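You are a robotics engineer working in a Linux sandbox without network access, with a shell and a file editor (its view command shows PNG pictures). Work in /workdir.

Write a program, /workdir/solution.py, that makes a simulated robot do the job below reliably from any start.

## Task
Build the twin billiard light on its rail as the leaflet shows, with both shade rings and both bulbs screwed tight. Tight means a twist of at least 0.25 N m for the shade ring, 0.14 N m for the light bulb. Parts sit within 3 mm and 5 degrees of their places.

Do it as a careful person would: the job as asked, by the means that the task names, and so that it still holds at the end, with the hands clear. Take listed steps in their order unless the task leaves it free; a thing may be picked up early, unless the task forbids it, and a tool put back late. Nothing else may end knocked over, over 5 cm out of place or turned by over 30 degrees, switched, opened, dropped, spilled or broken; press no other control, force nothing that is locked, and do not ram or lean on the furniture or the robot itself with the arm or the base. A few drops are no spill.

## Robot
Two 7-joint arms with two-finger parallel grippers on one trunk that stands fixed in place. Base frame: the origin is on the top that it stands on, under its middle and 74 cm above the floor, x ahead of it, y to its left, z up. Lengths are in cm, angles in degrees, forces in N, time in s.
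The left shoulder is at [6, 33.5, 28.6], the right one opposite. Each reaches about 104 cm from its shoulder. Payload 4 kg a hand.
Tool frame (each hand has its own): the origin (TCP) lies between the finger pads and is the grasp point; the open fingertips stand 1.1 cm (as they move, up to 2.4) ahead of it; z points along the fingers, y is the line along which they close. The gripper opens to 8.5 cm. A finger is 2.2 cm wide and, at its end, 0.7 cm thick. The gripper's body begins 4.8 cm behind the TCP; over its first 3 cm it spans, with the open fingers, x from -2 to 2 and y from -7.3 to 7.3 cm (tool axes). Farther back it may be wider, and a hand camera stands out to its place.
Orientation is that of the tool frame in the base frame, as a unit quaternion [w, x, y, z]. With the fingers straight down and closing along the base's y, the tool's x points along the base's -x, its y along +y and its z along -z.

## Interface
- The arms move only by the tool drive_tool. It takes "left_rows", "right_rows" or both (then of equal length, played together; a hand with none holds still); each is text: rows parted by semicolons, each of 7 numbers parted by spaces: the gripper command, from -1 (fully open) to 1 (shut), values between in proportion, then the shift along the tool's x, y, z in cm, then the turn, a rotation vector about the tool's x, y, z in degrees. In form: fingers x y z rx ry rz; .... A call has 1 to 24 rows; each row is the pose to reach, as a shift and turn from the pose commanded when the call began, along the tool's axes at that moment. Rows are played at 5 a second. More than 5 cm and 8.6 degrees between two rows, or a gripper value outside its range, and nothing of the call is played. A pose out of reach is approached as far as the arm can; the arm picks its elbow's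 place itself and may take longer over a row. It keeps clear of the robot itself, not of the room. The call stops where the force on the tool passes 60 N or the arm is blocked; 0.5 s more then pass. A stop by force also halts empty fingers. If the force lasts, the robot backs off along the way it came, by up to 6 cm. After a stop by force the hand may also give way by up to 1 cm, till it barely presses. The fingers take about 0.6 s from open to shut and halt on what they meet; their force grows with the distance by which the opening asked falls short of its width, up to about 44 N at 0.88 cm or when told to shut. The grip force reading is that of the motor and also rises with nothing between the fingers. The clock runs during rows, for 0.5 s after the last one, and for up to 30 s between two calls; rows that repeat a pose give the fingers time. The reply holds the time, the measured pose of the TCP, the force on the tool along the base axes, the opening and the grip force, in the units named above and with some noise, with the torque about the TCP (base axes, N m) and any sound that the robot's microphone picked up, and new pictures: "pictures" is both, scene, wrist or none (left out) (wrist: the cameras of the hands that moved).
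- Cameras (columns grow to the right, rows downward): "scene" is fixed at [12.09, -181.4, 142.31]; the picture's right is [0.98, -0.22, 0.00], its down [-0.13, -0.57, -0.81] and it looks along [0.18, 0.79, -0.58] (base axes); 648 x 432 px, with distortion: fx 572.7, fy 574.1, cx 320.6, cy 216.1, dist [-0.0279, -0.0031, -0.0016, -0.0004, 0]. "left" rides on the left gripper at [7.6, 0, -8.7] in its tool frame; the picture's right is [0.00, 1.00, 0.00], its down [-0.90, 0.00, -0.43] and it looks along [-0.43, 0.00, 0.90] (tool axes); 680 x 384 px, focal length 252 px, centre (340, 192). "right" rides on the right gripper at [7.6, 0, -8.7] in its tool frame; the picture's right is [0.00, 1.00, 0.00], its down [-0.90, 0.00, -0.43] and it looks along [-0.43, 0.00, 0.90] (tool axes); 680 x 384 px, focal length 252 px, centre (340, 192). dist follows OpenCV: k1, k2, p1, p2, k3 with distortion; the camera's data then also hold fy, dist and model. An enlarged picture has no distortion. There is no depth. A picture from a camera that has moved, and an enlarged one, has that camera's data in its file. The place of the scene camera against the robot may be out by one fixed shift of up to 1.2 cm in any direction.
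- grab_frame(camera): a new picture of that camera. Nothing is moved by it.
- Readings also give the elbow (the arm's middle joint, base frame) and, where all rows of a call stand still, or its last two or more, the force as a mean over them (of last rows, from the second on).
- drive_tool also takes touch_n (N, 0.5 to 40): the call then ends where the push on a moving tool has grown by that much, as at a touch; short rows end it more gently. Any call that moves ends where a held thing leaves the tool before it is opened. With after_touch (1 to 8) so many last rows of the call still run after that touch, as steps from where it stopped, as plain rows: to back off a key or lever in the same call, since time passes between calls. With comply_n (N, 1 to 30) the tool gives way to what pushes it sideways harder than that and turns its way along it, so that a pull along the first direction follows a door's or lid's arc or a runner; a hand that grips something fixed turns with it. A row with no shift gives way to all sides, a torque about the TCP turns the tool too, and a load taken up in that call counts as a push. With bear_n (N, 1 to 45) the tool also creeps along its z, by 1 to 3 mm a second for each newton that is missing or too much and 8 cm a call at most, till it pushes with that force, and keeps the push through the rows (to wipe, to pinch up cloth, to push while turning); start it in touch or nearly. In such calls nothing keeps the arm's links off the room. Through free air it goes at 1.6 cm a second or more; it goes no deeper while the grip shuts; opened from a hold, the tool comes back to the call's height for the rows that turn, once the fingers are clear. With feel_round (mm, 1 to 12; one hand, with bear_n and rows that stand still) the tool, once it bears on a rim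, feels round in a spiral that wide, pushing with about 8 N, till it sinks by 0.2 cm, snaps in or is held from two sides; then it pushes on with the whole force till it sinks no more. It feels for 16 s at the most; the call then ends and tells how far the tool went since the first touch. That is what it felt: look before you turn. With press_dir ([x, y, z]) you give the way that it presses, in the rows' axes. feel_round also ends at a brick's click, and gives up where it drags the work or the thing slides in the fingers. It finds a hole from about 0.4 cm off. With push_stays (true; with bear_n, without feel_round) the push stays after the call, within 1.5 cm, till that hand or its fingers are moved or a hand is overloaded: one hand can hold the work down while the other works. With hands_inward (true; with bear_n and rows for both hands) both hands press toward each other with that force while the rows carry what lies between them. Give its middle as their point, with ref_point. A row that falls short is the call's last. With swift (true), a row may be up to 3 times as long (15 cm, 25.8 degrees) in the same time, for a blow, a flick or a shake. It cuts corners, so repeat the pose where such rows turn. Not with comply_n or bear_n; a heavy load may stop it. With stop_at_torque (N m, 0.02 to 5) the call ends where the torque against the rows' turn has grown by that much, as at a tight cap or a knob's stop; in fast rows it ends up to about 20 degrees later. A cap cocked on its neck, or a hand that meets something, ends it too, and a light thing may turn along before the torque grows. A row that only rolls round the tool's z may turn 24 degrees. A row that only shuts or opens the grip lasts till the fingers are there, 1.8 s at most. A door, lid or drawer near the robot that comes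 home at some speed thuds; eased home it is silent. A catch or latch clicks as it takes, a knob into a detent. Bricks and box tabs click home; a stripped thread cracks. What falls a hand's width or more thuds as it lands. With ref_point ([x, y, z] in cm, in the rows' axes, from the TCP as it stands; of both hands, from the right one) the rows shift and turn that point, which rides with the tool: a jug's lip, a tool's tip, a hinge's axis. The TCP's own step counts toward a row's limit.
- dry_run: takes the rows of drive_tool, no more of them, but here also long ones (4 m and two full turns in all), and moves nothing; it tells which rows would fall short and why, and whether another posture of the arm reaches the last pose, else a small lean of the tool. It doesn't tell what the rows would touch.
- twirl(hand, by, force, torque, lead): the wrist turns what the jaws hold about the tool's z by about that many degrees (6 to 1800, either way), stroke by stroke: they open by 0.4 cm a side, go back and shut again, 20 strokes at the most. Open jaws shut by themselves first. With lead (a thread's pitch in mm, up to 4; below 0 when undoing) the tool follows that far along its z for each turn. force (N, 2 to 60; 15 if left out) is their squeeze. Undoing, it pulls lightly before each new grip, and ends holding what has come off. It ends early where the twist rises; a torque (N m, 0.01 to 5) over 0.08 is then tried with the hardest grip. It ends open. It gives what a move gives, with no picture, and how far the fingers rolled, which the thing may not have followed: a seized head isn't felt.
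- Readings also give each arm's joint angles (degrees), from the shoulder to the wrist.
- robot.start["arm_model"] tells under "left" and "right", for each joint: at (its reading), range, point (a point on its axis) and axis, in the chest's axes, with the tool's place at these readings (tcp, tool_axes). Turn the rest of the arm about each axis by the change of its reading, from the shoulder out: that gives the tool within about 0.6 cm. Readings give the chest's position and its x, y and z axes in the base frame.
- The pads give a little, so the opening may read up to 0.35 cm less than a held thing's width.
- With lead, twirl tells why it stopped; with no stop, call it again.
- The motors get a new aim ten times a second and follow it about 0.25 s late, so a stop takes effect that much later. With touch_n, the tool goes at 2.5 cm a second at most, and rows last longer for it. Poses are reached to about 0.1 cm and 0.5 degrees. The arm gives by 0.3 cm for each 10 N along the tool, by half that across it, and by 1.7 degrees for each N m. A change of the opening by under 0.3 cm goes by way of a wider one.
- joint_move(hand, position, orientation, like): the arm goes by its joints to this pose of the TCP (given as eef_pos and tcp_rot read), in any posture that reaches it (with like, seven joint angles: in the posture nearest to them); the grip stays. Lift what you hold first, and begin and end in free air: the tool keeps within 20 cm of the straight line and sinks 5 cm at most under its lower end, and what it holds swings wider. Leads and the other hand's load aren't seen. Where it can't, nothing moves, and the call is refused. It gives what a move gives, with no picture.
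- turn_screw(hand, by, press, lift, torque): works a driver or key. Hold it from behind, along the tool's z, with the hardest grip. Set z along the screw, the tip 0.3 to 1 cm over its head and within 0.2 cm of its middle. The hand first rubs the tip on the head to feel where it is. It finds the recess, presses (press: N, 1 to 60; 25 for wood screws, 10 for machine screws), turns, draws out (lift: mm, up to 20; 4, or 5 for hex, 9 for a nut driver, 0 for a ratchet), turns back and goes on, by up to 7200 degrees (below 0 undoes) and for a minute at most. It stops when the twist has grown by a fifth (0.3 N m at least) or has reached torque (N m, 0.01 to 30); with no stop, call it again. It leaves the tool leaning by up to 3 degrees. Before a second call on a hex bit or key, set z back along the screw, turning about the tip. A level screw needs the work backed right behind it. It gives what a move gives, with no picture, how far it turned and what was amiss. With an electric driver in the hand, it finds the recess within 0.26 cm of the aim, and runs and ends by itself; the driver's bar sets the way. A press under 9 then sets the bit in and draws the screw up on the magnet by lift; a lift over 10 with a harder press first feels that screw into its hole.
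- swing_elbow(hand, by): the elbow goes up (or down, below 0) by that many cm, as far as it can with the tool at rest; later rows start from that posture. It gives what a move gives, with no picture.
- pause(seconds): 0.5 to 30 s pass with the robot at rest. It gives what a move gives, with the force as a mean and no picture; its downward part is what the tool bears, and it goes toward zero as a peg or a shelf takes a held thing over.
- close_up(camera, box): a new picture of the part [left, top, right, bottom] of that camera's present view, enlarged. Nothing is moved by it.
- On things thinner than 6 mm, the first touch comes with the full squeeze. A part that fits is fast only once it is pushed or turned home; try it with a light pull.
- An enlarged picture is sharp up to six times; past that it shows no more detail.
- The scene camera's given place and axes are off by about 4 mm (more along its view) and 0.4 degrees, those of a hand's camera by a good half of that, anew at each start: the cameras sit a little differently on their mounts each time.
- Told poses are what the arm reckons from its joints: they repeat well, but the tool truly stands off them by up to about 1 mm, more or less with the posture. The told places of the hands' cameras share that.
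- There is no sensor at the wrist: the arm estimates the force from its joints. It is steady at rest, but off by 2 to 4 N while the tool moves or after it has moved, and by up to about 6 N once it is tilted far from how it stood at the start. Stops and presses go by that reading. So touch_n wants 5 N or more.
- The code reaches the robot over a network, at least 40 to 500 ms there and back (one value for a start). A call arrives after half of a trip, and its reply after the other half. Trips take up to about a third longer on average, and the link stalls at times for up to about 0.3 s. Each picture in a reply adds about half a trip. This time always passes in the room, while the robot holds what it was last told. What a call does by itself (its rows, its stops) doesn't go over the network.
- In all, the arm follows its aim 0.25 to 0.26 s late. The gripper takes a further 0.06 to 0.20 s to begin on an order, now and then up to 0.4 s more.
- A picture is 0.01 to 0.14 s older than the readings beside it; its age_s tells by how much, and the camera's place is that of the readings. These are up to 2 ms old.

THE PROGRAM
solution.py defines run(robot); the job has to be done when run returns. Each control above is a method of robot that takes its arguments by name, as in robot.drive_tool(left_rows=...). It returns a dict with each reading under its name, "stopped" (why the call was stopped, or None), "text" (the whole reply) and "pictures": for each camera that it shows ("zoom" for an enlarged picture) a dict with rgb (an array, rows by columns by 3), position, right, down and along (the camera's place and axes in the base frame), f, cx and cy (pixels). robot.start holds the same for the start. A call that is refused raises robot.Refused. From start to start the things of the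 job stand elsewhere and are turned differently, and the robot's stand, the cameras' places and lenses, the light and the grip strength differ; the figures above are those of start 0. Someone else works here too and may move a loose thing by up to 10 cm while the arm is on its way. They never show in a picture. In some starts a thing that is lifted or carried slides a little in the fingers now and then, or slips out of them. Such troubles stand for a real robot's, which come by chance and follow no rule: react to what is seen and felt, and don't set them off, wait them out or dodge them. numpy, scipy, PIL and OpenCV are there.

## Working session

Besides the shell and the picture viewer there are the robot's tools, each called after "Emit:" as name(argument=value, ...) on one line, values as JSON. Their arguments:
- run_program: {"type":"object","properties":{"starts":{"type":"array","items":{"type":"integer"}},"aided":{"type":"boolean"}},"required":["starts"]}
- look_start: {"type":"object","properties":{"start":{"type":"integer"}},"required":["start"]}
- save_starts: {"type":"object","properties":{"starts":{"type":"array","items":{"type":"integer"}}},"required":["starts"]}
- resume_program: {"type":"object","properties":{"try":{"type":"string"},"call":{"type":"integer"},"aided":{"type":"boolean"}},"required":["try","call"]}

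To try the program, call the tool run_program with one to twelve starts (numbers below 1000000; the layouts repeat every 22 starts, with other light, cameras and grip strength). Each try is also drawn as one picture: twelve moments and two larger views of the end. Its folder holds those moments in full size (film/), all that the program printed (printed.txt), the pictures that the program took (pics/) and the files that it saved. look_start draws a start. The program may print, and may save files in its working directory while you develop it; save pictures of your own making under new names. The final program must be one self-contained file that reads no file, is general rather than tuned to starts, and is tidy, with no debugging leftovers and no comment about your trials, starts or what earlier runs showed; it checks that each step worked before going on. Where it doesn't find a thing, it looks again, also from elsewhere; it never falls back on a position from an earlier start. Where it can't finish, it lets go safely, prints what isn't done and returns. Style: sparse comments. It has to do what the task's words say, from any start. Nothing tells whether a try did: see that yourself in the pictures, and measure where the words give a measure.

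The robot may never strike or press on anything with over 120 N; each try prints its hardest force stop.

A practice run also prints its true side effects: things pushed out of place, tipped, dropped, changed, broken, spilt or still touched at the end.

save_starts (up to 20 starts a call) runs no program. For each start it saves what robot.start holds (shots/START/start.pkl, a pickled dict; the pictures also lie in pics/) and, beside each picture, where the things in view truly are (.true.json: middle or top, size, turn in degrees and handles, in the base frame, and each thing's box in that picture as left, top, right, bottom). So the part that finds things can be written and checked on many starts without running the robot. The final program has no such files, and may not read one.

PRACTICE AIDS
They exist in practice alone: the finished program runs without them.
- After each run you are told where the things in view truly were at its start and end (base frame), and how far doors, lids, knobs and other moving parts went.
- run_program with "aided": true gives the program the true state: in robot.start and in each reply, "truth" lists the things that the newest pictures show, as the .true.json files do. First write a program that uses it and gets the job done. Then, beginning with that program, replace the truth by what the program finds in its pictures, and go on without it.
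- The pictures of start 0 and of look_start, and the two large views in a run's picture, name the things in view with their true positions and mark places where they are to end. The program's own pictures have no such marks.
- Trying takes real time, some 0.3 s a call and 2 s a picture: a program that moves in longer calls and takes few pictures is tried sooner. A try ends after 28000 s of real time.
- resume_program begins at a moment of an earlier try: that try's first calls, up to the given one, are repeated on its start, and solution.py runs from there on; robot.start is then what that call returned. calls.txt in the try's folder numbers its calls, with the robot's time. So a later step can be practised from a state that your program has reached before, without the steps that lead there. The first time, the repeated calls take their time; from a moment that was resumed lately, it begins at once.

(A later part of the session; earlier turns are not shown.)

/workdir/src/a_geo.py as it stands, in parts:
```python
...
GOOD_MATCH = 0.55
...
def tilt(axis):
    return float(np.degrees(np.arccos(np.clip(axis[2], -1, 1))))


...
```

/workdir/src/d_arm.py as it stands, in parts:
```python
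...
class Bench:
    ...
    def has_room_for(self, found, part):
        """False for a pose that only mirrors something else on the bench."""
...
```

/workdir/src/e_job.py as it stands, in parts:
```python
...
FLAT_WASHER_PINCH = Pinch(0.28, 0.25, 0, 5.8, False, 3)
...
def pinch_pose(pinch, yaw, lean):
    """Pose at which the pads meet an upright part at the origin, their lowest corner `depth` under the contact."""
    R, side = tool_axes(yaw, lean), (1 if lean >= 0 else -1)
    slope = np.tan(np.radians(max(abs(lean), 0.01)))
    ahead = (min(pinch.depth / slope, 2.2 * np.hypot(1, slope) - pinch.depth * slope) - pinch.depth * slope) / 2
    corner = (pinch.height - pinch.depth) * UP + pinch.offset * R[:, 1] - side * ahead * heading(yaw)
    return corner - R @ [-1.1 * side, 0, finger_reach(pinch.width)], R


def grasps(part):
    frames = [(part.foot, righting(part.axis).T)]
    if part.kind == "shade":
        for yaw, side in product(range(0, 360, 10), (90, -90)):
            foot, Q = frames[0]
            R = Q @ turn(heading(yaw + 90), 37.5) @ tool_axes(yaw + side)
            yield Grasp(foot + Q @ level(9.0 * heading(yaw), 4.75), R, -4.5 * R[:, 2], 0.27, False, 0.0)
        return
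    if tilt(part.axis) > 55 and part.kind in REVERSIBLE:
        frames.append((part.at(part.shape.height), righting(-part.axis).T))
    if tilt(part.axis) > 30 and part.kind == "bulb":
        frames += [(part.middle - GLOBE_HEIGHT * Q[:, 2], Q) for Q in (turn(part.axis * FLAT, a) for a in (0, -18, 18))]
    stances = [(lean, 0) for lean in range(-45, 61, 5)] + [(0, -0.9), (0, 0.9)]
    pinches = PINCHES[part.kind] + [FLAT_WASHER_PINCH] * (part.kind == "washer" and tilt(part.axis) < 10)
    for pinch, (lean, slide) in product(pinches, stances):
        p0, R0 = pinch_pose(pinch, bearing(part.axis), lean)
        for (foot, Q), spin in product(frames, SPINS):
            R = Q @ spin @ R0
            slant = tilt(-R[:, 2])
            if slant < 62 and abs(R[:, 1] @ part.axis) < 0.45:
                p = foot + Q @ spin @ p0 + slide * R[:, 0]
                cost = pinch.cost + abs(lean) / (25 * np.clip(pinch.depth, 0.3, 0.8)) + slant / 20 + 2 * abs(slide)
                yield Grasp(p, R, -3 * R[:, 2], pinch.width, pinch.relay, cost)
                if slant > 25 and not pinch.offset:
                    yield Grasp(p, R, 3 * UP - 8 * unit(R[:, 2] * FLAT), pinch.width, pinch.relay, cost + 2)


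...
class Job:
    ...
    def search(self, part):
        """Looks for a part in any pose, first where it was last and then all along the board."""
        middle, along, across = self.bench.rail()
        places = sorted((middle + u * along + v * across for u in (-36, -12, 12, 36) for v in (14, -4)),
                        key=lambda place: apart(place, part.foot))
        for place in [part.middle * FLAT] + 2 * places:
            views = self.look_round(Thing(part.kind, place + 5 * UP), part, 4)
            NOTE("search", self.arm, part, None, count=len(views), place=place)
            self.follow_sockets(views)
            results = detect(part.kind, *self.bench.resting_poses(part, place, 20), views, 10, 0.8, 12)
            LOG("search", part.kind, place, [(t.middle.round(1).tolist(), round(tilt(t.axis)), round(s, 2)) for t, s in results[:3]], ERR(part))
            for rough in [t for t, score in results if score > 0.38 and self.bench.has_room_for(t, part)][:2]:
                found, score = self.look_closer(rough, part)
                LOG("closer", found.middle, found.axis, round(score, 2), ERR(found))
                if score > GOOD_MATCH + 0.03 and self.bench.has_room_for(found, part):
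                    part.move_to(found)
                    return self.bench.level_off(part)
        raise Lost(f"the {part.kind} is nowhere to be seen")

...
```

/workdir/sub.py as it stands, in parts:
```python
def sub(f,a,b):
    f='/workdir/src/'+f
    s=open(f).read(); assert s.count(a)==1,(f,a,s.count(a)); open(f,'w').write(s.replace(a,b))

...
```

```bash
cd /workdir && sed -n 420,680p src/e_job.py
```

```text
        raise Trouble(f"the fingers don't get round the {part.kind}")

    def shut_on(self, part, grasp):
        arm, p, R = self.arm, grasp.p, grasp.R
        tips = p[2] + (hand_points(grasp.width) @ R[2]).min()
        arm.settle(p, R)
        if tilt(part.axis) < 0.01 and 0 < tips - part.foot[2] < 0.1:
            # The fingertips grow longer as they shut and should then just graze the ground.
            longer = (finger_reach(arm.gap) - finger_reach(grasp.width)) * R[2, 2]
            grounded = arm.touch(p - UP, R, step=0.1, force=7)
            arm.move((level(p, arm.p[2] + longer - 0.05) if grounded else p, R), rest=1)
        arm.fingers(grasp.width - 0.6 if part.kind == "bulb" else 0.0)

    def pick(self, part, socket):
        grasp = self.reach_for(part, socket)
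        arm, p, R = self.arm, grasp.p, grasp.R
        self.shut_on(part, grasp)
        if not 0.3 * grasp.width < arm.gap < grasp.width + 0.5:
            arm.fingers(opening_for(grasp.width))
            arm.move((p + grasp.entry, R), step=1.5)
            raise Trouble(f"the fingers missed the {part.kind}")
        self.hold = Hold(arm, part, grasp._replace(p=arm.p))
        if part.kind == "gasket" and grasp.width > 3:
            # Rubber squashes as it comes free, so it has to clear its peg briskly.
            arm.go((arm.p + 3.4 * UP, R), step=3.5)
        else:
            arm.go((arm.p + 3 * UP, R), step=1.0)
        if norm(grasp.entry) > 6:
            arm.move((p + grasp.entry, R), step=1.5)
        if not self.hold.is_firm():
            raise Trouble(f"the {part.kind} has left the fingers")

    def release(self, opening, back):
        self.hold.follow()
        self.hold = None
        self.arm.fingers(opening)
        self.arm.move((self.arm.p + back, self.arm.R), step=1.5)

    def free_spot(self, part):
        middle, along, across = self.bench.rail()
        spots = np.array([middle + u * along + v * across for u in range(-38, 39) for v in range(-4, 18)])
        room = self.bench.distance(spots + np.array([2.5, 7, 14])[:, None, None] * UP, [part]).min(0)
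        cost = 4 * np.maximum(part.shape.radius + 3 - room, 0) + 0.2 * norm((spots - part.middle) * FLAT, axis=1)
        reach = norm((spots - self.arm.kin.shoulder) * FLAT, axis=1)
        return spots[np.argmin(cost + np.maximum(40 - reach, 0) + np.maximum(reach - 65, 0) / 4)]

    def lay_down(self):
        """Sets the held part on a free spot of the board, upright if the grip allows."""
        arm, part, grasp = self.arm, self.hold.follow(), self.hold.grasp
        spot = self.free_spot(part) + BOARD_TOP * UP
        T = self.placing(arm, part, grasp._replace(p=arm.p, R=arm.R), spot + 2.5 * UP, [])[1]
        if T is None or part.kind == "bulb":
            # Crosswise to the arm, a lying part is easiest to take from its end.
            T = turn(UP, arm.outward(spot) - 90 - bearing(part.axis))
        R = T @ arm.R
        body = np.vstack([(part.outline() - arm.p) @ T.T, hand_points(arm.gap) @ R.T])
        p = level(spot - T @ (part.middle - arm.p), BOARD_TOP + 0.1 - body[:, 2].min())
        self.travel(p + 3.5 * UP, R)
        arm.touch(p, R)
        self.release(opening_for(grasp.width) + 0.4, 4 * UP)
        part.foot = part.foot + (BOARD_TOP - part.outline()[:, 2].min()) * UP
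        self.bench.level_off(part)
        if tilt(part.axis) > 1:
            self.astray.add(part)

    def upright_over(self, socket, height):
        """The pose that holds the part upright over the socket, its underside at `height`."""
        R = righting(self.arm.R @ self.hold.axis) @ self.arm.R
        return level(socket.foot, height) - R @ self.hold.foot, R

    def approach(self, socket):
        """Carries the part to where the camera sees the socket past it; a shade hides it anyway."""
        arm, hold = self.arm, self.hold
        part = hold.follow()
        T = self.seating(arm, part, hold.grasp._replace(p=arm.p, R=arm.R), socket)[1]
        if T is None:
            raise Trouble(f"the {part.kind} sits too far askew in the fingers")
        R = T @ arm.R
        if part.kind == "shade":
            return self.travel(level(socket.foot, SOCKET_TOP + 1.6) - R @ hold.foot, R)
        back = (4.5 + 12 * max(R[2, 0] - 0.5, 0)) * unit(R[:, 0] * FLAT)
        for _ in range(3):
            aimed = socket.foot
            p = level(aimed, SOCKET_TOP + 2.5) - back - R @ hold.foot
            self.travel(level(p, self.clear_height(p, R, 0.5)), R)
            if self.sight_socket(socket) and apart(socket.foot, aimed) < 0.6:
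                return self.check_shade(socket)
        raise Trouble("the socket doesn't show")

    def put_on(self, socket):
        arm, part = self.arm, self.hold.part
        depth, enough = INSERTION[part.kind]
        self.sight_held()
        for attempt in range(3):
            self.approach(socket)
            self.travel(*self.upright_over(socket, SOCKET_TOP + 1.6))
            for height in (1.6, 0.5, 0.5, 0.5):
                arm.settle(*self.upright_over(socket, SOCKET_TOP + height))
                if self.sight_held() < 0.12 and height < 1:
                    break
            p, R = self.upright_over(socket, SOCKET_TOP + 0.4)
            arm.settle(p, R)
            bottom = p + (depth - SOCKET_TOP - 0.4) * UP
            arm.touch(bottom, R, step=0.25 if part.kind == "collar" else 0.15)
            if self.hold.follow().foot[2] > enough and attempt:
                arm.play([np.zeros(6)] * 2, bear_n=8, feel_round=4, press_dir=(-UP @ arm.R).round(3).tolist())
                arm.touch(level(arm.p, bottom[2]), R, step=0.2)
            LOG("put", part.kind, self.hold.follow().foot)
            if self.hold.follow().foot[2] < enough:
                opening = 1.8 if part.kind == "gasket" else opening_for(self.hold.grasp.width)
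                return self.release(opening, -4.5 * R[:, 2] if part.kind == "shade" else 3 * UP)
            arm.move((p + 1.2 * UP, R), step=1.0)
        raise Trouble(f"the {part.kind} doesn't go on its socket")

    def press_home(self, part, socket):
        """Pushes a part down the socket with a fingertip on its high side and one on its low side."""
        arm = self.arm
        arm.opening = 4.4
        outward = arm.outward(socket.foot)
        R, reach = tool_axes(outward + (bearing(part.axis) - outward) % 180 - 90), finger_reach(arm.opening)
        thickness = 0.2 if part.kind == "shade" else part.shape.height
        above = level(socket.foot, max(SOCKET_TOP, part.foot[2] + thickness + 1) + reach + 0.3)
        self.travel(above + UP, R)
        arm.settle(above, R)
        arm.touch(level(socket.foot, part.shape.seat + thickness + reach - 0.1), R, step=0.2)
        arm.move((above, R), step=1.5)
        part.move_to(Thing(part.kind, level(socket.foot, part.shape.seat)))

    def screw(self, part, socket, undo=False):
        """Turns a ring or bulb that stands on its thread; true once it has taken the torque twice."""
        arm, thread, pinch = self.arm, THREADS[part.kind], PINCHES[part.kind][0]
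        p, R = pinch_pose(pinch, arm.outward(socket.foot), 0)
        p = p + level(socket.foot, part.foot[2] + 0.15)
        arm.opening = opening_for(pinch.width)
        self.travel(p + 4 * UP, R)
        if arm.touch(p, R, step=1.0) and arm.p[2] > p[2] + 0.3:
            raise Trouble(f"the fingers don't get round the {part.kind}")
        arm.settle(p, R)
        stops = 0
        if undo:
            arm.take(self.robot.twirl(hand=arm.side, by=-720, lead=-thread.lead, torque=2 * thread.torque))
        for _ in range(0 if undo else 4):
            stopped = arm.take(self.robot.twirl(hand=arm.side, by=120 if stops else 1800, lead=thread.lead,
                                                torque=thread.torque))
            stops = stops + 1 if stopped and "twist" in stopped else 0
            if stops == 2 or (stopped and not stops):
                break
        arm.fingers(opening_for(pinch.width) + 0.6)
        arm.move((arm.p + 4.5 * UP, arm.R), step=1.5)
        return stops == 2

    def let_go(self):
        """Frees the working hand after trouble, setting what it still holds back where it was."""
        arm, hold = self.arm, self.hold
        if hold and hold.is_firm():
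            with suppress(Trouble):
                self.travel(hold.grasp.p + 3 * UP, hold.grasp.R)
            arm.touch(level(arm.p, hold.grasp.p[2]), arm.R)
            self.release(opening_for(hold.grasp.width), hold.grasp.entry)
        elif hold:
            part, self.hold = hold.follow(), None
            part.move_to(Thing(part.kind, level(part.middle, BOARD_TOP)))
        arm.touch(arm.p + 3 * UP, arm.R, step=1.0)

    # The job

    def advance(self, part, socket):
        """Takes a part one step nearer to its place; true when it is there."""
        seat, thread = part.shape.seat, THREADS.get(part.kind)
        started = apart(part.foot, socket.foot) < 0.6 and part.foot[2] < SOCKET_TOP + 0.1
        started &= tilt(part.axis) < 6 and part in self.offered if thread else tilt(part.axis) < 50
        fast = not thread
        self.nudges += 1
        if not started or (self.nudges >= 3 and abs(part.foot[2] - seat) > 0.6):
            self.nudges = 0
            if part.kind == "shade":
                self.use(self.fitter(socket))
                self.hover_over(socket, SOCKET_TOP)
                self.sight_socket(socket)
            self.pick(part, socket)
            if self.hold.grasp.relay:
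                self.lay_down()
                return False
            self.put_on(socket)
            self.offered.add(part)
            self.inspect(part, socket, thread.start if thread else seat)
        elif thread:
            self.use(self.fitter(socket))
            fast = self.screw(part, socket)
            self.inspect(part, socket, seat)
            if fast and part.foot[2] > seat + 0.35:
                self.screw(part, socket, undo=True)
                self.inspect(part, socket, thread.start)
        else:
            self.use(self.fitter(socket))
            self.press_home(part, socket)
            self.inspect(part, socket, seat)
        return fast and norm(part.foot - level(socket.foot, seat)) < 0.35 and tilt(part.axis) < 4

    def prepare(self):
        for arm in self.arms:
            arm.go((level(arm.p, max(arm.p[2], 38)), arm.R))
        for arm in self.arms:
            self.arm = arm
            try:
                arm.reposture(*arm.rest_pose())
            except self.robot.Refused:
                self.park()
        self.bench = self.survey()
        sockets, todo = list(self.bench.sockets), []
        for socket in sockets:
            self.calibrate(socket)
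        for kind in ORDER:
            sockets.reverse()
            pair = [t for t in self.bench.parts if t.kind == kind]
            todo += zip(sorted(pair, key=lambda t: t.foot @ (sockets[1].foot - sockets[0].foot)), sockets)
        self.todo = todo

    def build(self):
        self.prepare()
        tries = Counter()
        while self.todo:
            part, socket = self.todo[0]
            tries[part] += 1
            if tries[part] > PATIENCE:
                raise Lost(f"the {part.kind} doesn't come to sit right")
            try:
                if part in self.astray:
                    self.search(part)
                    self.astray.remove(part)
                if self.advance(part, socket):
                    self.todo.pop(0)
                    self.tried.clear()
            except (Trouble, self.robot.Refused) as trouble:
                print(f"Looking again: {trouble}")
                LOG("TROUBLE", trouble)
                self.astray.add(part)
                with suppress(Trouble):
                    self.let_go()


def run(robot):
    job = Job(robot)
    try:
        job.build()
    except Exception as trouble:
        print(f"Giving up: {trouble}")
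    try:
        job.let_go()
        job.park()
    except (Trouble, robot.Refused) as trouble:
        print(f"The hand stays short of its rest: {trouble}")
    left = [part.kind for part, _ in job.todo]
    print("Not fitted: " + ", ".join(left) if left else "The light is built; both rings and both bulbs are tight.")
```

```bash
cd /workdir && cat src/d_arm.py
```

```text
def finger_reach(opening):
    return float(np.interp(opening, [2.2, 4.4, 5.8, 7.0, 8.5], [2.42, 2.22, 2.0, 1.68, 1.1]))


def hand_points(opening):
    """Points of the fingers, the gripper, its camera and the wrist (tool frame)."""
    half, tip = opening / 2, finger_reach(opening)
    fingers = [(1.1, half, tip), (1.1, half + 0.75, tip), (1.1, half + 1.25, tip - 1), (1.1, half + 1.6, tip - 3),
               (1.4, half + 3.1, tip - 4.3), (1.9, half / 2 + 5.1, tip - 6.3), (1.9, 6.9, -7.8), (2.0, 2.0, -4.8)]
    housings = [(-5.4, 1.7, -8.1), (-5.4, 1.7, -12.2), (6.5, 1.3, -9.0), (9.0, 1.3, -8.0), (9.8, 1.3, -10.3),
                (3.5, 4.6, -13.5), (7.3, 4.6, -13.5), (7.3, 1.5, -13.5), (7.3, 4.6, -16.3)]
    fingers += [(-x, y, z) for x, y, z in fingers]
    core = [(x, 0, z) for x in (-4.2, -3, 3, 4.5, 6, 7.7) for z in (-8.4, -11)]
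    wrist = [level(4.0 * heading(a), -z) for a in range(0, 360, 45) for z in range(10, 31, 5)]
    return np.array([(x, side * y, z) for x, y, z in fingers + housings for side in (-1, 1)] + core + wrist)


def hide_hand(view, p, R, gap):
    half, tip = gap / 2, finger_reach(gap)
    pad = [(1.15, half, tip), (1.15, half + 0.8, tip), (1.15, half, tip - 4), (1.4, half + 1.5, tip - 3)]
    link = [(1.4, half, tip - 3), (1.6, half + 2.4, tip - 3.5), (2.0, half + 3.5, tip - 6), (2.0, 1.0, -6.0)]
    for side in (-1, 1):
        for piece in (pad, link):
            view.hide(p + np.array([(i * x, side * y, z) for x, y, z in piece for i in (-1, 1)]) @ R.T)
    view.hide(p + np.array([(x, y, -4.8) for x in (-9, 2) for y in (-9, 9)]) @ R.T)


class Arm:
    def __init__(self, robot, side):
        self.robot, self.side = robot, side
        self.kin = Kinematics(robot.start, side)
        self.take(robot.start)
        self.opening = 8.5
        self.mount = np.zeros(6)
        picture = self.picture()
        self.lens = dict(picture, position=(picture["position"] - self.p) @ self.R,
                         **{k: picture[k] @ self.R for k in ("right", "down", "along")})

    def take(self, reply):
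        def reading(name):
            return np.array(reply[f"{self.side}_{name}"], float)
        self.p, self.q, self.elbow = reading("eef_pos"), reading("joint angles"), reading("elbow")
        self.R = Rotation.from_quat(np.roll(reading("tcp_rot"), -1)).as_matrix()
        self.gap, self.squeeze = float(reading("finger_gap")), float(reading("finger_force"))
        return reply["stopped"]

    def outward(self, p):
        return bearing(p - self.kin.shoulder)

    def may_face(self, p, R):
        """False where the camera would have to point back at the arm."""
        return R[:, 1] @ heading(self.outward(p) - 90) > -0.55

    def rest_pose(self):
        yaw = 12 if self.side == "left" else -12
        return level(self.kin.shoulder + 42 * heading(yaw), 38), tool_axes(yaw)

    def route(self, p, R, bow):
        """Poses from here to there, bowed by that share toward an easy distance from the shoulder."""
        q = self.kin.solve(p, R)
        if q is None:
            raise Trouble(f"a pose is out of the {self.side} arm's reach")
        # The wrist can't turn without end, so it sets which way round the hand goes.
        swing = self.kin.roll_sense * (self.q[6] - q[6]) + self.outward(p) - self.outward(self.p)
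        swing += rotvec(turn(UP, -swing) @ R @ self.R.T)[2]
        remainder = rotvec(self.R.T @ turn(UP, -swing) @ R)
        shares = np.linspace(0, 1, 2 + int(max(apart(p, self.p) / 2.5, abs(swing) / 6, norm(remainder) / 6)))
        way = self.p + np.outer(shares, p - self.p)
        axes = np.array([turn(UP, s * swing) @ self.R @ from_rotvec(s * remainder) for s in shares])
        out = (way - WRIST_LENGTH * axes[:, :, 2] - self.kin.shoulder) * FLAT
        return way + bow * np.sin(np.pi * shares)[:, None] * (42 * unit(out) - out), axes

    def play(self, rows, **options):
        fingers = np.clip(1 - self.opening / 4.25, -1, 1)
        text = ";".join(" ".join(f"{v:.4f}" for v in (fingers, *row)) for row in rows)
        return self.take(self.robot.drive_tool(**{self.side + "_rows": text}, **options))

    def fingers(self, opening):
        self.opening = opening
        self.play([np.zeros(6)])

    def go(self, *poses, step=4.0, rest=0, **options):
        """Straight lines through the poses; returns why it stopped short, or None."""
        path, p0, R0 = [], self.p, self.R
        for p, R in poses:
            swing = rotvec(R0.T @ R)
            n = max(1, int(np.ceil(max(norm(p - p0) / step, norm(swing) / 7))))
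            path += [(p0 + (p - p0) * s, R0 @ from_rotvec(swing * s)) for s in np.arange(1, n + 1) / n]
            p0, R0 = p, R
        path += path[-1:] * rest
        for i in range(0, len(path), 24):
            leg = path[i:i + 24]
            stopped = self.play([np.r_[(p - self.p) @ self.R, rotvec(self.R.T @ R)] for p, R in leg], **options)
            if stopped or norm(self.p - leg[-1][0]) > 0.9 or norm(rotvec(self.R.T @ leg[-1][1])) > 1.5:
                return stopped or "it fell short"
        return None

    def move(self, *poses, **options):
        stopped = self.go(*poses, **options)
        if stopped:
            raise Trouble(f"the {self.side} arm stopped: {stopped}")

    def settle(self, p, R):
        for _ in range(3):
            if self.go((p, R), step=1.5, rest=1, touch_n=10) or norm(self.p - p) < 0.04:
                break

    def touch(self, p, R, step=0.5, force=9):
        """Feels its way to the pose; true if it met something first."""
        return bool(self.go((p, R), step=step, touch_n=force))

    def reposture(self, p, R):
        orientation = np.roll(Rotation.from_matrix(R).as_quat(), 1)
        self.take(self.robot.joint_move(hand=self.side, position=p.tolist(), orientation=orientation.tolist(),
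                                        like=self.kin.solve(p, R).tolist()))

    def raise_elbow(self):
        q = self.kin.solve(self.p, self.R)
        sag = 0 if q is None else self.kin.forward(q)[2][3, 2] - self.elbow[2]
        if sag > 1.5:
            self.take(self.robot.swing_elbow(hand=self.side, by=float(sag)))

    def picture(self):
        return self.robot.grab_frame(camera=self.side)["pictures"][self.side]

    def look(self, points=None):
        """A new view from the hand, enlarged round the points if some are given."""
        size = np.array(self.lens["rgb"].shape[1::-1])
        low, high = 0 * size, size
        if points is not None:
            camera = dict(self.lens, position=self.p + self.R @ self.lens["position"],
                          **{k: self.R @ self.lens[k] for k in ("right", "down", "along")})
            uv = View(camera, self.mount).project(points)
            low, high = np.clip(uv.min(0), 0, size), np.clip(uv.max(0), 0, size)
        if np.all((high - low > 20) & (high - low < 0.9 * size)):
            box = [int(v) for v in (*low, *high)]
            view = View(self.robot.close_up(camera=self.side, box=box)["pictures"]["zoom"], self.mount)
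        else:
            view = View(self.picture(), self.mount)
        hide_hand(view, self.p, self.R, self.gap)
        NOTE("look", self, None, view)
        return view

    def calibrate(self, sightings):
        """Fits the camera's mount to (view, point) sightings of one point at a known height; returns that point."""
        marks = [(view.picture, (point - view.eye) @ view.axes) for view, point in sightings]

        def misses(x):
            result = [x[:3] / 0.3, x[3:6] / 0.25, [(x[8] - SOCKET_TOP) / 0.04]]
            for picture, seen in marks:
                view = View(picture, x[:6])
                miss = (x[6:] - view.eye) @ view.axes - seen
                result.append((miss - 0.75 * (miss @ unit(seen)) * unit(seen)) / 0.025)
            return np.concatenate(result)

        x = least_squares(misses, np.r_[self.mount, sightings[0][1]], loss="soft_l1", f_scale=2.0).x
        LOG("calibrated", self.side, x, np.abs(misses(x)[7:]).max().round(1))
        self.mount = x[:6]
        return x[6:]


class Bench:
    """What stands where."""

    def __init__(self, sockets, parts):
        self.sockets, self.parts = sockets, parts
        spots = [t.foot for t in parts if t.foot[2] > BOARD_TOP + 0.3]
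        a, b = (t.foot for t in parts if t.kind == "bulb")
        spots += [(a + b) / 2] if apart(a, b) < 10 else []
        self.holders = [Thing("holder", level(spot, BOARD_TOP)) for spot in spots]
        self.front = np.mean([t.foot for t in parts], 0)

    def rail(self):
        """The rail's middle, its direction and the direction from it to the row of parts."""
        a, b = (s.foot for s in self.sockets)
        middle, along = (a + b) / 2 * FLAT, unit((b - a) * FLAT)
        across = np.cross(along, UP)
        return middle, along, across * np.sign(across @ (self.front - middle))

    def on_rail_axes(self, points):
        middle, along, across = self.rail()
        return (points - middle) @ along, (points - middle) @ across, points[..., 2]

    def ground(self, points):
        u, v, _ = self.on_rail_axes(points)
        return BOARD_TOP * ((abs(u) < 46.3) & (abs(v - 5.4) < 16.8))

    def distance(self, points, without=()):
        u, v, z = self.on_rail_axes(points)
        rail = np.maximum.reduce([abs(u) - 22, abs(v) - 3.6, z - RAIL_TOP])
        # The leaflet leans back behind the board and behind whatever has rolled there.
        back = min(-12, self.on_rail_axes(np.array([t.middle for t in self.parts]))[1].min() - 4)
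        leaflet = np.maximum(0.93 * (v - back + 0.4 * z), z - 29)
        d = np.minimum(rail, leaflet)
        low, high = points.reshape(-1, 3).min(0), points.reshape(-1, 3).max(0)
        for thing in self.sockets + self.parts + self.holders:
            if thing not in without and norm(np.clip(thing.middle, low, high) - thing.middle) < thing.shape.radius + 9:
                d = np.minimum(d, thing.distance(points))
        return d

    def crowding(self, hands, without):
        """Cost of how near things are to sets of hand points; fingertips may come right down to the ground."""
        over_ground, ahead = hands[..., 2] - self.ground(hands), hand_points(0)[:, 2]
        over_ground = np.where(ahead > 2, 20 * over_ground + 2, 3 * over_ground)
        room = np.minimum(self.distance(hands, without) - 0.5 * (ahead < -4), over_ground).min(-1)
        return np.maximum(2 - room, 0) ** 2 + 30 * np.maximum(0.3 - room, 0) + 200 * np.maximum(-room, 0)

    def hides(self, thing, eye):
        ray = thing.middle + np.arange(2, 20, 0.8)[:, None] * unit(eye - thing.middle)
        return self.distance(ray, [t for t in self.parts if t.kind == thing.kind]).min() < -0.3

    def stack(self, socket):
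        return [t for t in self.parts if apart(t.foot, socket.foot) < 0.6 and t.foot[2] < SOCKET_TOP]

    def shift_socket(self, socket, found):
        shift = (found.foot - socket.foot) * FLAT
        for thing in self.stack(socket) + [socket]:
            thing.foot = thing.foot + shift

    def level_off(self, part):
        """Takes a part that is seen nearly flat on the table, board or rail as lying just so."""
        for height in (0.0, BOARD_TOP, RAIL_TOP, part.shape.stock):
            if tilt(part.axis) < (3 if part.kind == "shade" else 8) and abs(part.foot[2] - height) < 0.3:
                part.move_to(Thing(part.kind, level(part.middle, height)))

    def resting_poses(self, part, centre, radius):
        """Feet and axes in which a fallen part may lie round a place."""
        cells = grid(centre, radius + 11)
        heights = np.arange(0, 16, 0.4)
        solid = self.distance(cells[:, :, None] + heights[:, None] * UP, [part]) < 0.1
        relief = np.maximum((solid * heights).max(2), self.ground(cells))
        before_leaflet = self.on_rail_axes(cells)[1] > min(-21, self.on_rail_axes(centre)[1] - 1)
        rows, columns = np.nonzero(before_leaflet & (norm(cells - centre * FLAT, axis=2) < radius))
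        feet, axes = [], []
        for lean in {"shade": range(0, 41, 8), "bulb": (0, 20, 40, 60, 80, 100, 120)}.get(part.kind, range(0, 91, 15)):
            steps = 40 if part.kind == "shade" else 18
            for yaw in np.linspace(0, 360, 1 + int(steps * np.sin(np.radians(lean))), endpoint=False):
                model = Thing(part.kind, np.zeros(3), turn(heading(yaw), lean) @ UP)
                points = model.outline(-0.15) - model.middle
                i, j = np.rint(points[:, :2].T / GRID).astype(int)
                spots = cells[rows, columns]
                low = self.ground(spots + points[points[:, 2].argmin()]) - points[:, 2].min()
                perched = (relief[rows[:, None] + i, columns[:, None] + j] - points[:, 2]).max(1)
                middles = np.vstack([spots + np.outer(low, UP), (spots + np.outer(perched, UP))[perched > low + 0.5]])
                feet.append(middles - model.middle)
                axes.append(model.axis + 0 * middles)
        return np.vstack(feet), np.vstack(axes)

    def others(self, part):
        return [t for t in self.sockets + self.parts if t is not part]

    def has_room_for(self, found, part):
        """False for a pose that only mirrors something else on the bench."""
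        others = self.others(part)
        if any(norm(t.middle - found.middle) < (1.0 if t.kind == part.kind else 0.2) for t in others):
            return False
        if any(apart(found.foot, s.foot) < 1 for s in self.sockets) and found.foot[2] > found.shape.seat - 0.5:
            return True
        core = found.outline(-0.4)
        return min(d.min() for d in [core[:, 2] - self.ground(found.middle) / 2] + [t.distance(core) for t in others]) > -0.6
```

```bash
cd /workdir && cat src/c_view.py; cat build.py; cat sub.py; cat dev/v7.py; cat dev/v11.py
```

```text
# Circular edges as (radius, height, seen): all round, on the near wall, also from below, or through the bore.
EDGES = {
    "collar": [(2.91, 3.8, "all"), (2.18, 3.8, "all"), (2.06, 3.68, "all"), (2.05, 0.1, "bore"),
               (2.88, 2.57, "wall"), (2.88, 1.21, "wall"), (2.91, 0.05, "wall")],
    "gasket": [(2.89, 0.5, "all"), (2.05, 0.5, "all"), (2.89, 0.0, "wall"), (2.05, 0.0, "bore")],
    "shade": [(10.12, 5.85, "all"), (9.72, 5.85, "all"), (5.5, 0.22, "bore"), (2.03, 0.22, "bore")],
    "washer": [(2.9, 0.3, "all"), (2.05, 0.3, "all"), (2.9, 0.0, "wall"), (2.05, 0.0, "bore")],
    "ring": [(2.66, 1.4, "all"), (2.13, 1.4, "all"), (2.03, 1.28, "all"), (2.66, 0.0, "wall"), (2.04, 0.1, "bore")],
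    "bulb": [(1.28, 0.25, "base"), (1.3, 1.0, "wall"), (1.3, 1.6, "wall"), (1.35, 2.3, "wall")],
    "socket": [(1.36, 5.8, "all"), (1.51, 6.0, "all"), (1.85, 6.0, "all"), (2.0, 5.85, "all")],
}
# Straight stretches of the side, from one (radius, height) to another.
FLANKS = {"collar": [((2.9, 0.3), (2.9, 3.5))], "bulb": [((1.3, 0.4), (1.3, 2.2)), ((1.44, 2.5), (2.02, 4.5))]}
# Circles on which the colour shows, as (radius, height).
FACES = {"collar": [(2.55, 3.8), (2.5, 2.8)], "gasket": [(2.47, 0.5)], "shade": [(9.2, 5.6)], "washer": [(2.47, 0.3)],
         "ring": [(2.39, 1.4)], "socket": [(0.9, 5.8)]}
DIRECTIONS = 12


def ramp(x, low, high):
    return np.clip((x - low) / (high - low), 0, 1)


def dot(a, b):
    return np.einsum("...i,...i", a, b)[..., None]


class View:
    def __init__(self, picture, mount):
        self.picture = picture
        axes = np.column_stack([picture["right"], picture["down"], picture["along"]])
        self.eye = np.asarray(picture["position"]) + axes @ mount[:3]
        self.axes = axes @ from_rotvec(mount[3:])
        self.f = picture["f"]
        self.middle = np.array([picture["cx"], picture["cy"]]) - 0.5
        # How far each pixel sees before something known is in the way.
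        self.range = np.zeros(picture["rgb"].shape[:2], np.float32)
        self.range[2:-2, 2:-2] = np.inf
        self.maps = {}

    def project(self, points):
        d = (points - self.eye) @ self.axes
        return self.middle + self.f * d[..., :2] / np.maximum(d[..., 2:], 0.5)

    def pixels(self, points):
        """Rows and columns of the points, and whether they can be seen."""
        u, v = np.moveaxis(np.rint(self.project(points)).astype(int), -1, 0)
        at = np.clip(v, 0, self.range.shape[0] - 1), np.clip(u, 0, self.range.shape[1] - 1)
        return at, abs(self.depth(points)) < self.range[at]

    def share(self, thing):
        """How much of a thing is in sight."""
        return self.pixels(thing.outline())[1].mean()

    def depth(self, points):
        return (points - self.eye) @ self.axes[:, 2]

    def hide(self, points):
        cv2.fillConvexPoly(self.range, cv2.convexHull(np.rint(self.project(points)).astype(np.int32)), 0)

    def block(self, things):
        facets = [np.stack([h[1:], h[:-1], np.roll(h[:-1], 1, 1), np.roll(h[1:], 1, 1)], 2).reshape(-1, 4, 3)
                  for h in (thing.hoops() for thing in things)]
        facets = np.vstack(facets)
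        corners, depths = np.rint(self.project(facets)).astype(np.int32), self.depth(facets)
        drawn = np.full_like(self.range, np.inf)
        for i in np.argsort(-depths.max(1)):
            if depths[i].min() > 1:
                cv2.fillConvexPoly(drawn, corners[i], float(min(depths[i].max(), depths[i].min() + 2) + 0.8))
        self.range = np.minimum(self.range, drawn)
        return self

    @cached_property
    def channels(self):
        """Logarithms of the brightness, of red over green and of green over blue."""
        grain = float(np.clip(self.f / 500, 0.7, 1.5))
        log = np.log(cv2.GaussianBlur(np.asarray(self.picture["rgb"], np.float32), (0, 0), grain) + 8)
        return np.dstack([log.mean(2), log[..., 0] - log[..., 1], log[..., 1] - log[..., 2]])

    def colour(self, kind):
        if kind not in self.maps:
            light, red, yellow = np.moveaxis(self.channels, -1, 0)
            if kind == "gasket":
                match = ramp(red - yellow, 0.1, 0.35)
            elif kind == "washer":
                brass = ramp(yellow - red, 0.28, 0.45) * ramp(red, 0.42, 0.32)
                glare = ramp(light, 5.25, 5.4) * cv2.dilate(brass, np.ones((int(self.f / 12),) * 2))
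                match = np.maximum(brass, 0.7 * glare)
            elif kind == "socket":
                match = ramp(yellow + red, 0.65, 1.0) * ramp(yellow - red, -0.1, 0.1)
            elif kind == "collar":
                glints = cv2.dilate(light, np.ones((int(self.f / 12),) * 2))
                match = ramp(yellow + red, 0.5, 0.33) * ramp(glints, 4.2, 4.6)
            else:
                match = ramp(yellow + red, 0.5, 0.33) * ramp(light, 3.9, 4.3)
            self.maps[kind] = match
        return self.maps[kind]

    def edges(self, slack):
        """How clearly an edge runs in each direction within `slack` pixels of each pixel."""
        slack = min((0, 1, 2, 3, 5, 7, 10, 14, 20), key=lambda s: abs(s - slack))
        if 0 not in self.maps:
            gx, gy = (cv2.Sobel(self.channels, cv2.CV_32F, i, 1 - i, scale=1 / 8) for i in (1, 0))
            a, b = (gy * gy - gx * gx).sum(2), -2 * (gx * gy).sum(2)
            strength, angle = np.sqrt(np.hypot(a, b)), np.arctan2(b, a) / 2
            crest = (strength / np.maximum(cv2.dilate(strength, np.ones((3, 3))), 1e-6)) ** 2
            strength = crest * strength ** 2 / (strength ** 2 + max(0.008, 3 * np.percentile(strength, 30)) ** 2)
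            steps = np.arange(DIRECTIONS, dtype=np.float32) * np.float32(np.pi / DIRECTIONS)
            self.maps[0] = (255 * strength * np.square(np.cos(angle - steps[:, None, None])) ** 5).astype(np.uint8)
        if slack not in self.maps:
            disc = cv2.getStructuringElement(cv2.MORPH_ELLIPSE, (2 * slack + 1,) * 2)
            self.maps[slack] = np.array([cv2.blur(cv2.dilate(m, disc), (slack + 1 | 1,) * 2) for m in self.maps[0]])
        return self.maps[slack]


def contours(kind, feet, axes, eye, count):
    """For many poses: outline points, their tangents, whether they show, and points on the face."""
    shape = SHAPES[kind]
    feet, axes = feet[:, None], axes[:, None]
    if kind in REVERSIBLE:
        under = dot(eye - feet, axes) < shape.height / 2
        feet, axes = feet + under * shape.height * axes, np.where(under, -axes, axes)
    rise = dot(eye - feet, axes)
    u = unit(eye - feet - rise * axes)
    v, away = np.cross(axes, u), dot(eye - feet, u)
    phi = ((np.arange(count) + 0.5) * 2 * np.pi / count)[:, None]
    out, along = np.cos(phi) * u + np.sin(phi) * v, np.cos(phi) * v - np.sin(phi) * u
    pieces = []
    for radius, height, seen in EDGES[kind]:
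        shows = np.ones_like(out[..., :1], bool)
        if seen in ("wall", "base"):
            shows = (away * np.cos(phi) > radius) | (seen == "base") & (rise < 0)
        elif seen == "bore":
            share = (shape.height - height) / np.maximum(rise - height, 0.01)
            mouth = shape.radius - 0.5 if kind == "shade" else radius
            shows = norm((1 - share) * radius * out + share * away * u, axis=-1, keepdims=True) < mouth
        pieces.append((feet + height * axes + radius * out, along, shows))
    for (low, high), side in product(FLANKS.get(kind, []), (-1, 1)):
        radii, heights = np.linspace(low, high, count // 5).T[..., None]
        flare = (high[0] - low[0]) / (high[1] - low[1])
        cosine = np.clip((low[0] + flare * (rise - low[1])) / np.maximum(away, 0.01), -1, 1)
        normal = cosine * u + side * np.sqrt(1 - cosine ** 2) * v
        points = feet + heights * axes + radii * normal
        pieces.append((points, axes + flare * normal + 0 * points, abs(cosine) + 0 * radii < 1))
    points, tangents, shows = (np.concatenate(x, 1) for x in zip(*pieces))
    if kind != "bulb":
        return points, tangents, shows[..., 0], np.array([feet + h * axes + r * out for r, h in FACES[kind]])
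    globe = feet + GLOBE_HEIGHT * axes
    beside = norm(np.cross(unit(points - eye), globe - eye), axis=-1, keepdims=True) > shape.radius
    shows &= beside | (rise < 0)
    sight, sine = unit(eye - globe), np.minimum(shape.radius / norm(eye - globe, axis=-1, keepdims=True), 1)
    middle = globe + shape.radius * sine * sight
    phi = np.linspace(0, 2 * np.pi, 3 * count, endpoint=False)[:, None]
    disc = shape.radius * np.sqrt(1 - sine ** 2) * (np.cos(phi) * np.cross(v, sight) + np.sin(phi) * v)
    off_neck = dot(middle + disc - globe, axes) > -0.9
    return (np.concatenate([points, middle + disc], 1), np.concatenate([tangents, np.cross(sight, disc)], 1),
            np.concatenate([shows, off_neck], 1)[..., 0], (middle + 0.7 * disc[:, ::3])[None])


def rate(kind, feet, axes, view, slack, count):
    """For many poses, shares of the outline: found within `slack` cm, in sight, and facing the camera."""
    edges = view.edges(slack * view.f / max(6.0, np.median(view.depth(feet))))
    results = []
    for i in range(0, len(feet), 500):
        points, tangents, shows, face = contours(kind, feet[i:i + 500], axes[i:i + 500], view.eye, count)
        d = view.project(points + 0.01 * tangents) - view.project(points)
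        direction = np.rint(np.arctan2(d[..., 1], d[..., 0]) * DIRECTIONS / np.pi).astype(int) % DIRECTIONS
        (at, seen), (on_face, face_seen) = view.pixels(points), view.pixels(face)
        colour = np.max(((view.colour(kind)[on_face] * face_seen).sum(2) + 0.01) / (face_seen.sum(2) + 0.02), 0)
        found = (edges[(direction, *at)] * (shows & seen)).mean(1) / 255 * ramp(colour, -0.1, 0.8)
        results.append([found, (shows & seen).mean(1), shows.mean(1)])
    return np.hstack(results)


def match(thing, views, slack=0.08):
    """The share of its outline that shows as it should."""
    found, seen, facing = sum(rate(thing.kind, thing.foot[None], thing.axis[None], view, max(slack, 25 / view.f), 56)
                              for view in views)[:, 0]
    return float(found / max(seen, 0.6 * facing / np.sqrt(len(views))))


def evidence(kind, feet, axes, views, slack=0.04, count=56):
    """How much more of the outline shows than would by chance."""
    found, seen, _ = np.mean([rate(kind, np.array(feet), np.array(axes), view, slack, count) for view in views], 0)
    return found - 0.3 * seen


def advantage(thing, other, views):
    return np.subtract(*evidence(thing.kind, [thing.foot, other.foot], [thing.axis, other.axis], views))


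def refine(thing, views, shift, lift=0.0, lean=0.0, rounds=12):
    """The best pose within about `shift` cm sideways, `lift` cm up or down and `lean` degrees, and its match."""
    random = np.random.default_rng(0)
    pivot = {"bulb": GLOBE_HEIGHT, "shade": 0.0}.get(thing.kind, thing.shape.height)
    sideways = (thing.circle(1, 0, 4) - thing.foot)[:2]
    spread = np.array([shift, shift, lift, np.radians(lean), np.radians(lean)]) * 0.6

    def poses(x):
        axes = unit(thing.axis + (x * spread)[:, 3:] @ sideways)
        return thing.at(pivot) + (x * spread)[:, :3] - pivot * axes, axes

    best, scatter = np.zeros((1, 5)), np.eye(5)
    for i, slack in enumerate(np.geomspace(np.clip(shift / 3, 0.08, 0.3), 0.015, rounds)):
        count = (200 + 200 * bool(lift) + 200 * bool(lean)) * (int(3 + 0.6 * shift * lean) if i == 0 else 1)
        x = np.vstack([best, random.choice(best, count) + random.multivariate_normal(np.zeros(5), scatter, count)])
        merit = evidence(thing.kind, *poses(x), views, slack, 24 if i < rounds / 2 else 56)
        best = x[np.argsort(0.0015 * (x ** 2).sum(1) - merit)[:24]]
        scatter = 0.7 * np.cov(best.T) + 0.15 * scatter
    feet, axes = poses(best[:6].mean(0, keepdims=True))
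    found = Thing(thing.kind, feet[0], axes[0])
    return found, match(found, views)


def detect(kind, feet, axes, views, count, lift=0.0, lean=0.0):
    """The likeliest of many poses, refined and best first, with their matches."""
    shape = SHAPES[kind]
    middles = feet + axes * (0.7 if kind in ("bulb", "socket") else 0.5) * shape.height
    alive, sightings, merit = np.ones(len(feet), bool), np.zeros(len(feet)), np.zeros(len(feet))
    for view in views:
        size = int(3 * shape.radius * view.f / np.percentile(norm(middles - view.eye, axis=1), 20)) | 1
        at, seen = view.pixels(middles)
        coloured = cv2.blur(view.colour(kind), (size, size))[at] > 0.02
        merit -= 0.06 * (seen & ~coloured)
        sightings += seen & coloured
    for view in views:
        alive &= (merit > -0.1) & (sightings > 0)
        if alive.any():
            found, seen, _ = rate(kind, feet[alive], axes[alive], view, 0.3, 32 if kind == "shade" else 16)
            merit[alive] += np.maximum(found - 0.4 * seen, -0.07)
    results = []
    while len(results) < count and merit.max() > 0:
        i = merit.argmax()
        rough = Thing(kind, feet[i], axes[i])
        showing = [view for view in views if view.share(rough) > 0.25] or views
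        nearest = sorted(showing, key=lambda view: apart(view.eye, feet[i]))[:4 if lift else 2]
        found, score = refine(rough, nearest, 0.6, lift, lean, rounds=7)
        results.append((len(nearest) * evidence(kind, [found.foot], [found.axis], nearest, 0.1)[0], found, score))
        merit[(norm(middles - middles[i], axis=1) < 0.6 * shape.radius) & (axes @ axes[i] > 0.75)] = 0
    return [result[1:] for result in sorted(results, key=lambda result: -result[0])]
import sys,pickle,glob
# build.py [cheat] [final] [run:n[:count]] [extra.py]
a=sys.argv[1:]
files=['a_geo','c_view','d_arm','e_job']+([] if 'final' in a else ['spy'])+(['cheat'] if 'cheat' in a else [])
s=''.join(open(f'/workdir/src/{f}.py').read() for f in files)
for x in a:
    if ':' in x:
        r,n,*c=x.split(':'); d=glob.glob(f'/workdir/runs/{r}*')[0]; st=pickle.load(open(d+'/states.pkl','rb')).get(int(n)) or [m['state'] for m in pickle.load(open(d+'/notes.pkl','rb')) if m['n']<=int(n)][-1]
        st['n']=int(n); st['count']=int(c[0]) if c else 99
        s+=f"\nSTATE={st!r}\nJob.prepare=_resume\n".replace('np.float64','float')
    if x.endswith('.py'): s+='\n'+open(x).read()
if 'final' in a:
    s=''.join(l for l in s.splitlines(True) if not l.strip().startswith(('LOG(','NOTE(')))
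open('/workdir/solution.py','w').write(s); compile(s,'solution.py','exec')
def sub(f,a,b):
    f='/workdir/src/'+f
    s=open(f).read(); assert s.count(a)==1,(f,a,s.count(a)); open(f,'w').write(s.replace(a,b))

def between(f,a,b,new):
    f='/workdir/src/'+f; s=open(f).read(); i=s.index(a); j=s.index(b,i) if b else len(s); open(f,'w').write(s[:i]+new+s[j:])
import sys,time; sys.path.insert(0,'/workdir')
from data import *
S=lib(); S.LOG=lambda *a: print(*a[1:4],*a[5:10],end=' ')
N=notes('023_start6'); st=[n['state'] for n in N if n['n']==411][0]
def test(kind,k,r,az,z,axis):
    j=job(S,st); b=j.bench
    for t in b.parts:
        i=[x for x in b.parts if x.kind==t.kind].index(t)
        if S.ORDER.index(t.kind)<S.ORDER.index(kind): t.move_to(S.Thing(t.kind,S.level(b.sockets[i].foot,t.shape.seat)))
        elif t.kind in('shade','gasket','washer') and t.kind!=kind or kind in ('collar','washer') and t.kind==kind: t.foot=t.foot+[0,-200,0]
    part=[x for x in b.parts if x.kind==kind][k]
    part.axis=S.turn(S.UP,az)@S.unit(axis); part.foot=np.zeros(3); part.foot=S.level(b.sockets[k].foot+r*S.heading(az),z)-part.middle
    t=time.time(); print(k,az,end=' ')
    try:
        arm,g=j.choose(part,b.sockets[k]); print('gcost',round(g.cost,1),'room',b.distance(g.p+S.hand_points(S.opening_for(g.width))@g.R.T,[part]).min().round(2),end=' ')
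    except S.Trouble as e: print(e,end=' ')
    print(f'{time.time()-t:.0f}s',flush=True)
s,c=np.sin(np.radians(28)),np.cos(np.radians(28))
for k,az in ((0,0),(0,130),(1,240),(1,20)):
    if 'w' in sys.argv[1]: test('washer',k,4.65,az,10.65,(-s,0,c))
    if 'b' in sys.argv[1]: test('bulb',k,4.5,az,11.8,(0.35,1,0))
    if 'u' in sys.argv[1]: test('washer',k,8,az-20,1.85,(0,0,1))
    if 'r' in sys.argv[1]: test('ring',k,4.4,az,11.0,(-s,0,c))
# offline: the choices of an undisturbed run, with the current code
import sys; sys.path.insert(0,'/workdir')
from data import *
S=lib(); S.LOG=lambda *a: print(*a[1:11])
for n,st in pickle.load(open('/workdir/runs/027_start12/states.pkl','rb')).items():
    j=job(S,st); p,s=j.todo[0]
    if S.apart(p.foot,s.foot)>1:
        arm,g=j.choose(p,s); print('    onward',round(j.seating(arm,p,g,s)[0],1))
```

```bash
cd /workdir && cat > /tmp/e.py <<'EOF'
import sys; sys.path.insert(0,'/workdir')
from sub import *
sub('e_job.py','''    ahead = (min(pinch.depth / slope, 2.2 * np.hypot(1, slope) - pinch.depth * slope) - pinch.depth * slope) / 2
''','''    behind = min(pinch.depth * slope, 3.0)
    ahead = (min(pinch.depth / slope, 2.2 * np.hypot(1, slope) - behind) - behind) / 2
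''')
sub('e_job.py','''    stances = [(lean, 0) for lean in range(-45, 61, 5)] + [(0, -0.9), (0, 0.9)]
''','''    leans = list(range(-45, 61, 5)) + [-88, -75, -60, 75, 88] * (tilt(part.axis) > 55)
    stances = [(lean, 0) for lean in leans] + [(0, -0.9), (0, 0.9)]
''')
sub('e_job.py','''    for pinch, (lean, slide) in product(pinches, stances):
''','''    for pinch, (lean, slide) in product(pinches, stances):
        if pinch is FLAT_WASHER_PINCH and 0 < abs(lean) < 25:
            continue
''')
sub('e_job.py','''if score > GOOD_MATCH + 0.03 and self.bench.has_room_for(found, part):''','''if score > GOOD_MATCH - 0.03 and self.bench.has_room_for(found, part):''')
EOF
python /tmp/e.py && cat data.py && W=170 ./ev 029_start8 | tail -30
```

```text
import pickle,glob,json,sys,os,numpy as np
from PIL import Image
NAMES = {'ribbed lamp collar': 'collar', 'shade gasket': 'gasket', 'lamp shade': 'shade', 'brass washer': 'washer', 'shade ring': 'ring', 'light bulb': 'bulb'}
np.set_printoptions(precision=2,suppress=True,linewidth=200)
def lib():
    import types
    m=types.ModuleType('S'); sys.modules['S']=m
    m.LOG=lambda *a:None; m.ERR=lambda t:''; m.NOTE=lambda *a,**k:None
    for f in ('a_geo','c_view','d_arm','e_job'): exec(compile(open(f'/workdir/src/{f}.py').read(),f'/workdir/src/{f}.py','exec'),m.__dict__)
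    return m
def notes(run):
    d=glob.glob(f'/workdir/runs/{run}')[0]
    N=pickle.load(open(d+'/notes.pkl','rb'))
    J=[(f,json.load(open(f))) for f in sorted(glob.glob(d+'/pics/*.json'),key=lambda f:int(os.path.basename(f).split('_')[0]))]
    i=0
    for n in N:
        if not n['pic']: continue
        for k in range(i,len(J)):
            j=J[k][1]
            if j['f']==n['pic']['f'] and j['cx']==n['pic']['cx'] and j['cy']==n['pic']['cy'] and np.allclose(j['position'],n['pic']['position']):
                n['file']=J[k][0][:-5]+'.png'; i=k; break
    return N
def pic(n): return dict(n['pic'],rgb=np.array(Image.open(n['file']).convert('RGB')))
def true(truth,kind):
    out=[]
    for t in truth:
        if NAMES.get(t['name'])==kind: out.append((np.array(t['centre'],float),t.get('tilt',0)))
    if kind=='socket': out=[(np.array([37.85,-4.61,7.7]),0),(np.array([55.53,13.06,7.7]),0)]
    return out

def job(S,state):
    st=pickle.load(open('/workdir/shots/0/start.pkl','rb'))
    class R:
        start=st
        def grab_frame(s,camera): return st
    j=S.Job(R())
    T=[S.Thing(k,np.array(f),np.array(a)) for k,f,a in state['things']]
    j.bench=b=S.Bench(T[:2],T[2:14]); b.holders=T[14:]; b.front=np.array(state['front'])
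    j.todo=[(T[i],T[k]) for i,k in state['todo']]; j.arm=j.arms[state['arm']]
    return j
def view(S,n):
    v=S.View(pic(n),n['mount']); S.hide_hand(v,n['p'],n['R'],n['gap']); return v
def draw(S,v,things):
    import cv2
    im=v.picture['rgb'].copy(); im[v.range==0]//=2
    for t,c in zip(things,((0,255,0),(255,0,255),(0,200,255),(255,255,0))):
        P,_,sh,_=S.contours(t.kind,t.foot[None],t.axis[None],v.eye,40)
        for u in v.project(P[sh]): cv2.circle(im,tuple(int(x) for x in u.round()),1 if v.f>400 else 0,c,-1)
    return im
FIT 121 collar 1
TROUBLE the collar lies where no hand can take it
search collar [62.62 4.81 0. ] [([62.6, 4.8, 4.6], 89, 0.52), ([62.6, 4.8, 4.6], 91, 0.51), ([48.5, 5.3, 6.7], 73, 0.44)] ERR [0.02 0.01 0.14] tilt 89/90
closer [62.65 4.79 4.8 ] [0.68 -0.73 -0.01] 0.62 ERR [0.05 -0.01 0.2 ] tilt 90/90
FIT 141 collar 1
TROUBLE the collar lies where no hand can take it
search collar [62.65 4.79 0. ] [([62.6, 4.8, 4.7], 91, 0.5), ([62.6, 4.8, 4.7], 89, 0.5), ([47.1, 2.8, 2.6], 85, 0.46)] ERR [0.05 -0.01 0.2 ] tilt 90/90
closer [62.62 4.79 4.67] [0.68 -0.73 -0.01] 0.61 ERR [0.02 -0.01 0.07] tilt 91/90
FIT 161 collar 1
TROUBLE the collar lies where no hand can take it
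search collar [62.62 4.79 0. ] [([62.6, 4.8, 4.7], 91, 0.5), ([62.6, 4.8, 4.7], 89, 0.5), ([47.9, 4.7, 6.5], 73, 0.44)] ERR [0.02 -0.01 0.07] tilt 89/90
closer [62.63 4.8 4.67] [0.68 -0.73 -0.01] 0.62 ERR [0.03 -0. 0.07] tilt 91/90
FIT 180 collar 1
TROUBLE the collar lies where no hand can take it
search collar [62.63 4.8 0. ] [([62.6, 4.8, 4.7], 91, 0.52), ([62.6, 4.8, 4.7], 89, 0.52), ([44.3, 4.6, 3.5], 67, 0.44)] ERR [0.03 -0. 0.07] tilt 89/90
closer [62.62 4.78 4.69] [0.68 -0.74 -0.01] 0.62 ERR [0.02 -0.02 0.09] tilt 91/90
FIT 200 collar 1
TROUBLE the collar lies where no hand can take it
search collar [62.62 4.78 0. ] [([62.6, 4.8, 4.7], 89, 0.51), ([62.6, 4.8, 4.7], 91, 0.51), ([47.9, 5.3, 5.0], 66, 0.43)] ERR [0.02 -0.02 0.09] tilt 89/90
closer [62.61 4.81 4.71] [-0.68 0.73 0.01] 0.62 ERR [0.01 0.01 0.11] tilt 89/90
FIT 219 collar 1
TROUBLE the collar lies where no hand can take it
search collar [62.61 4.81 0. ] [([62.6, 4.8, 4.6], 89, 0.5), ([62.6, 4.8, 4.6], 91, 0.5), ([48.5, 5.2, 6.7], 73, 0.45)] ERR [0.01 0.01 0.11] tilt 89/90
closer [62.62 4.8 4.7 ] [0.68 -0.73 -0.01] 0.62 ERR [0.02 0. 0.1 ] tilt 91/90
FIT 239 collar 1
TROUBLE the collar lies where no hand can take it
search collar [62.62 4.8 0. ] [([62.6, 4.8, 4.7], 89, 0.5), ([62.6, 4.8, 4.7], 91, 0.5), ([46.6, 2.3, 2.4], 85, 0.48)] ERR [0.02 0. 0.1 ] tilt 89/90
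closer [62.61 4.79 4.67] [-0.68 0.73 0.01] 0.62 ERR [0.01 -0.01 0.07] tilt 89/90
FIT 258 collar 1
TROUBLE the collar lies where no hand can take it
```

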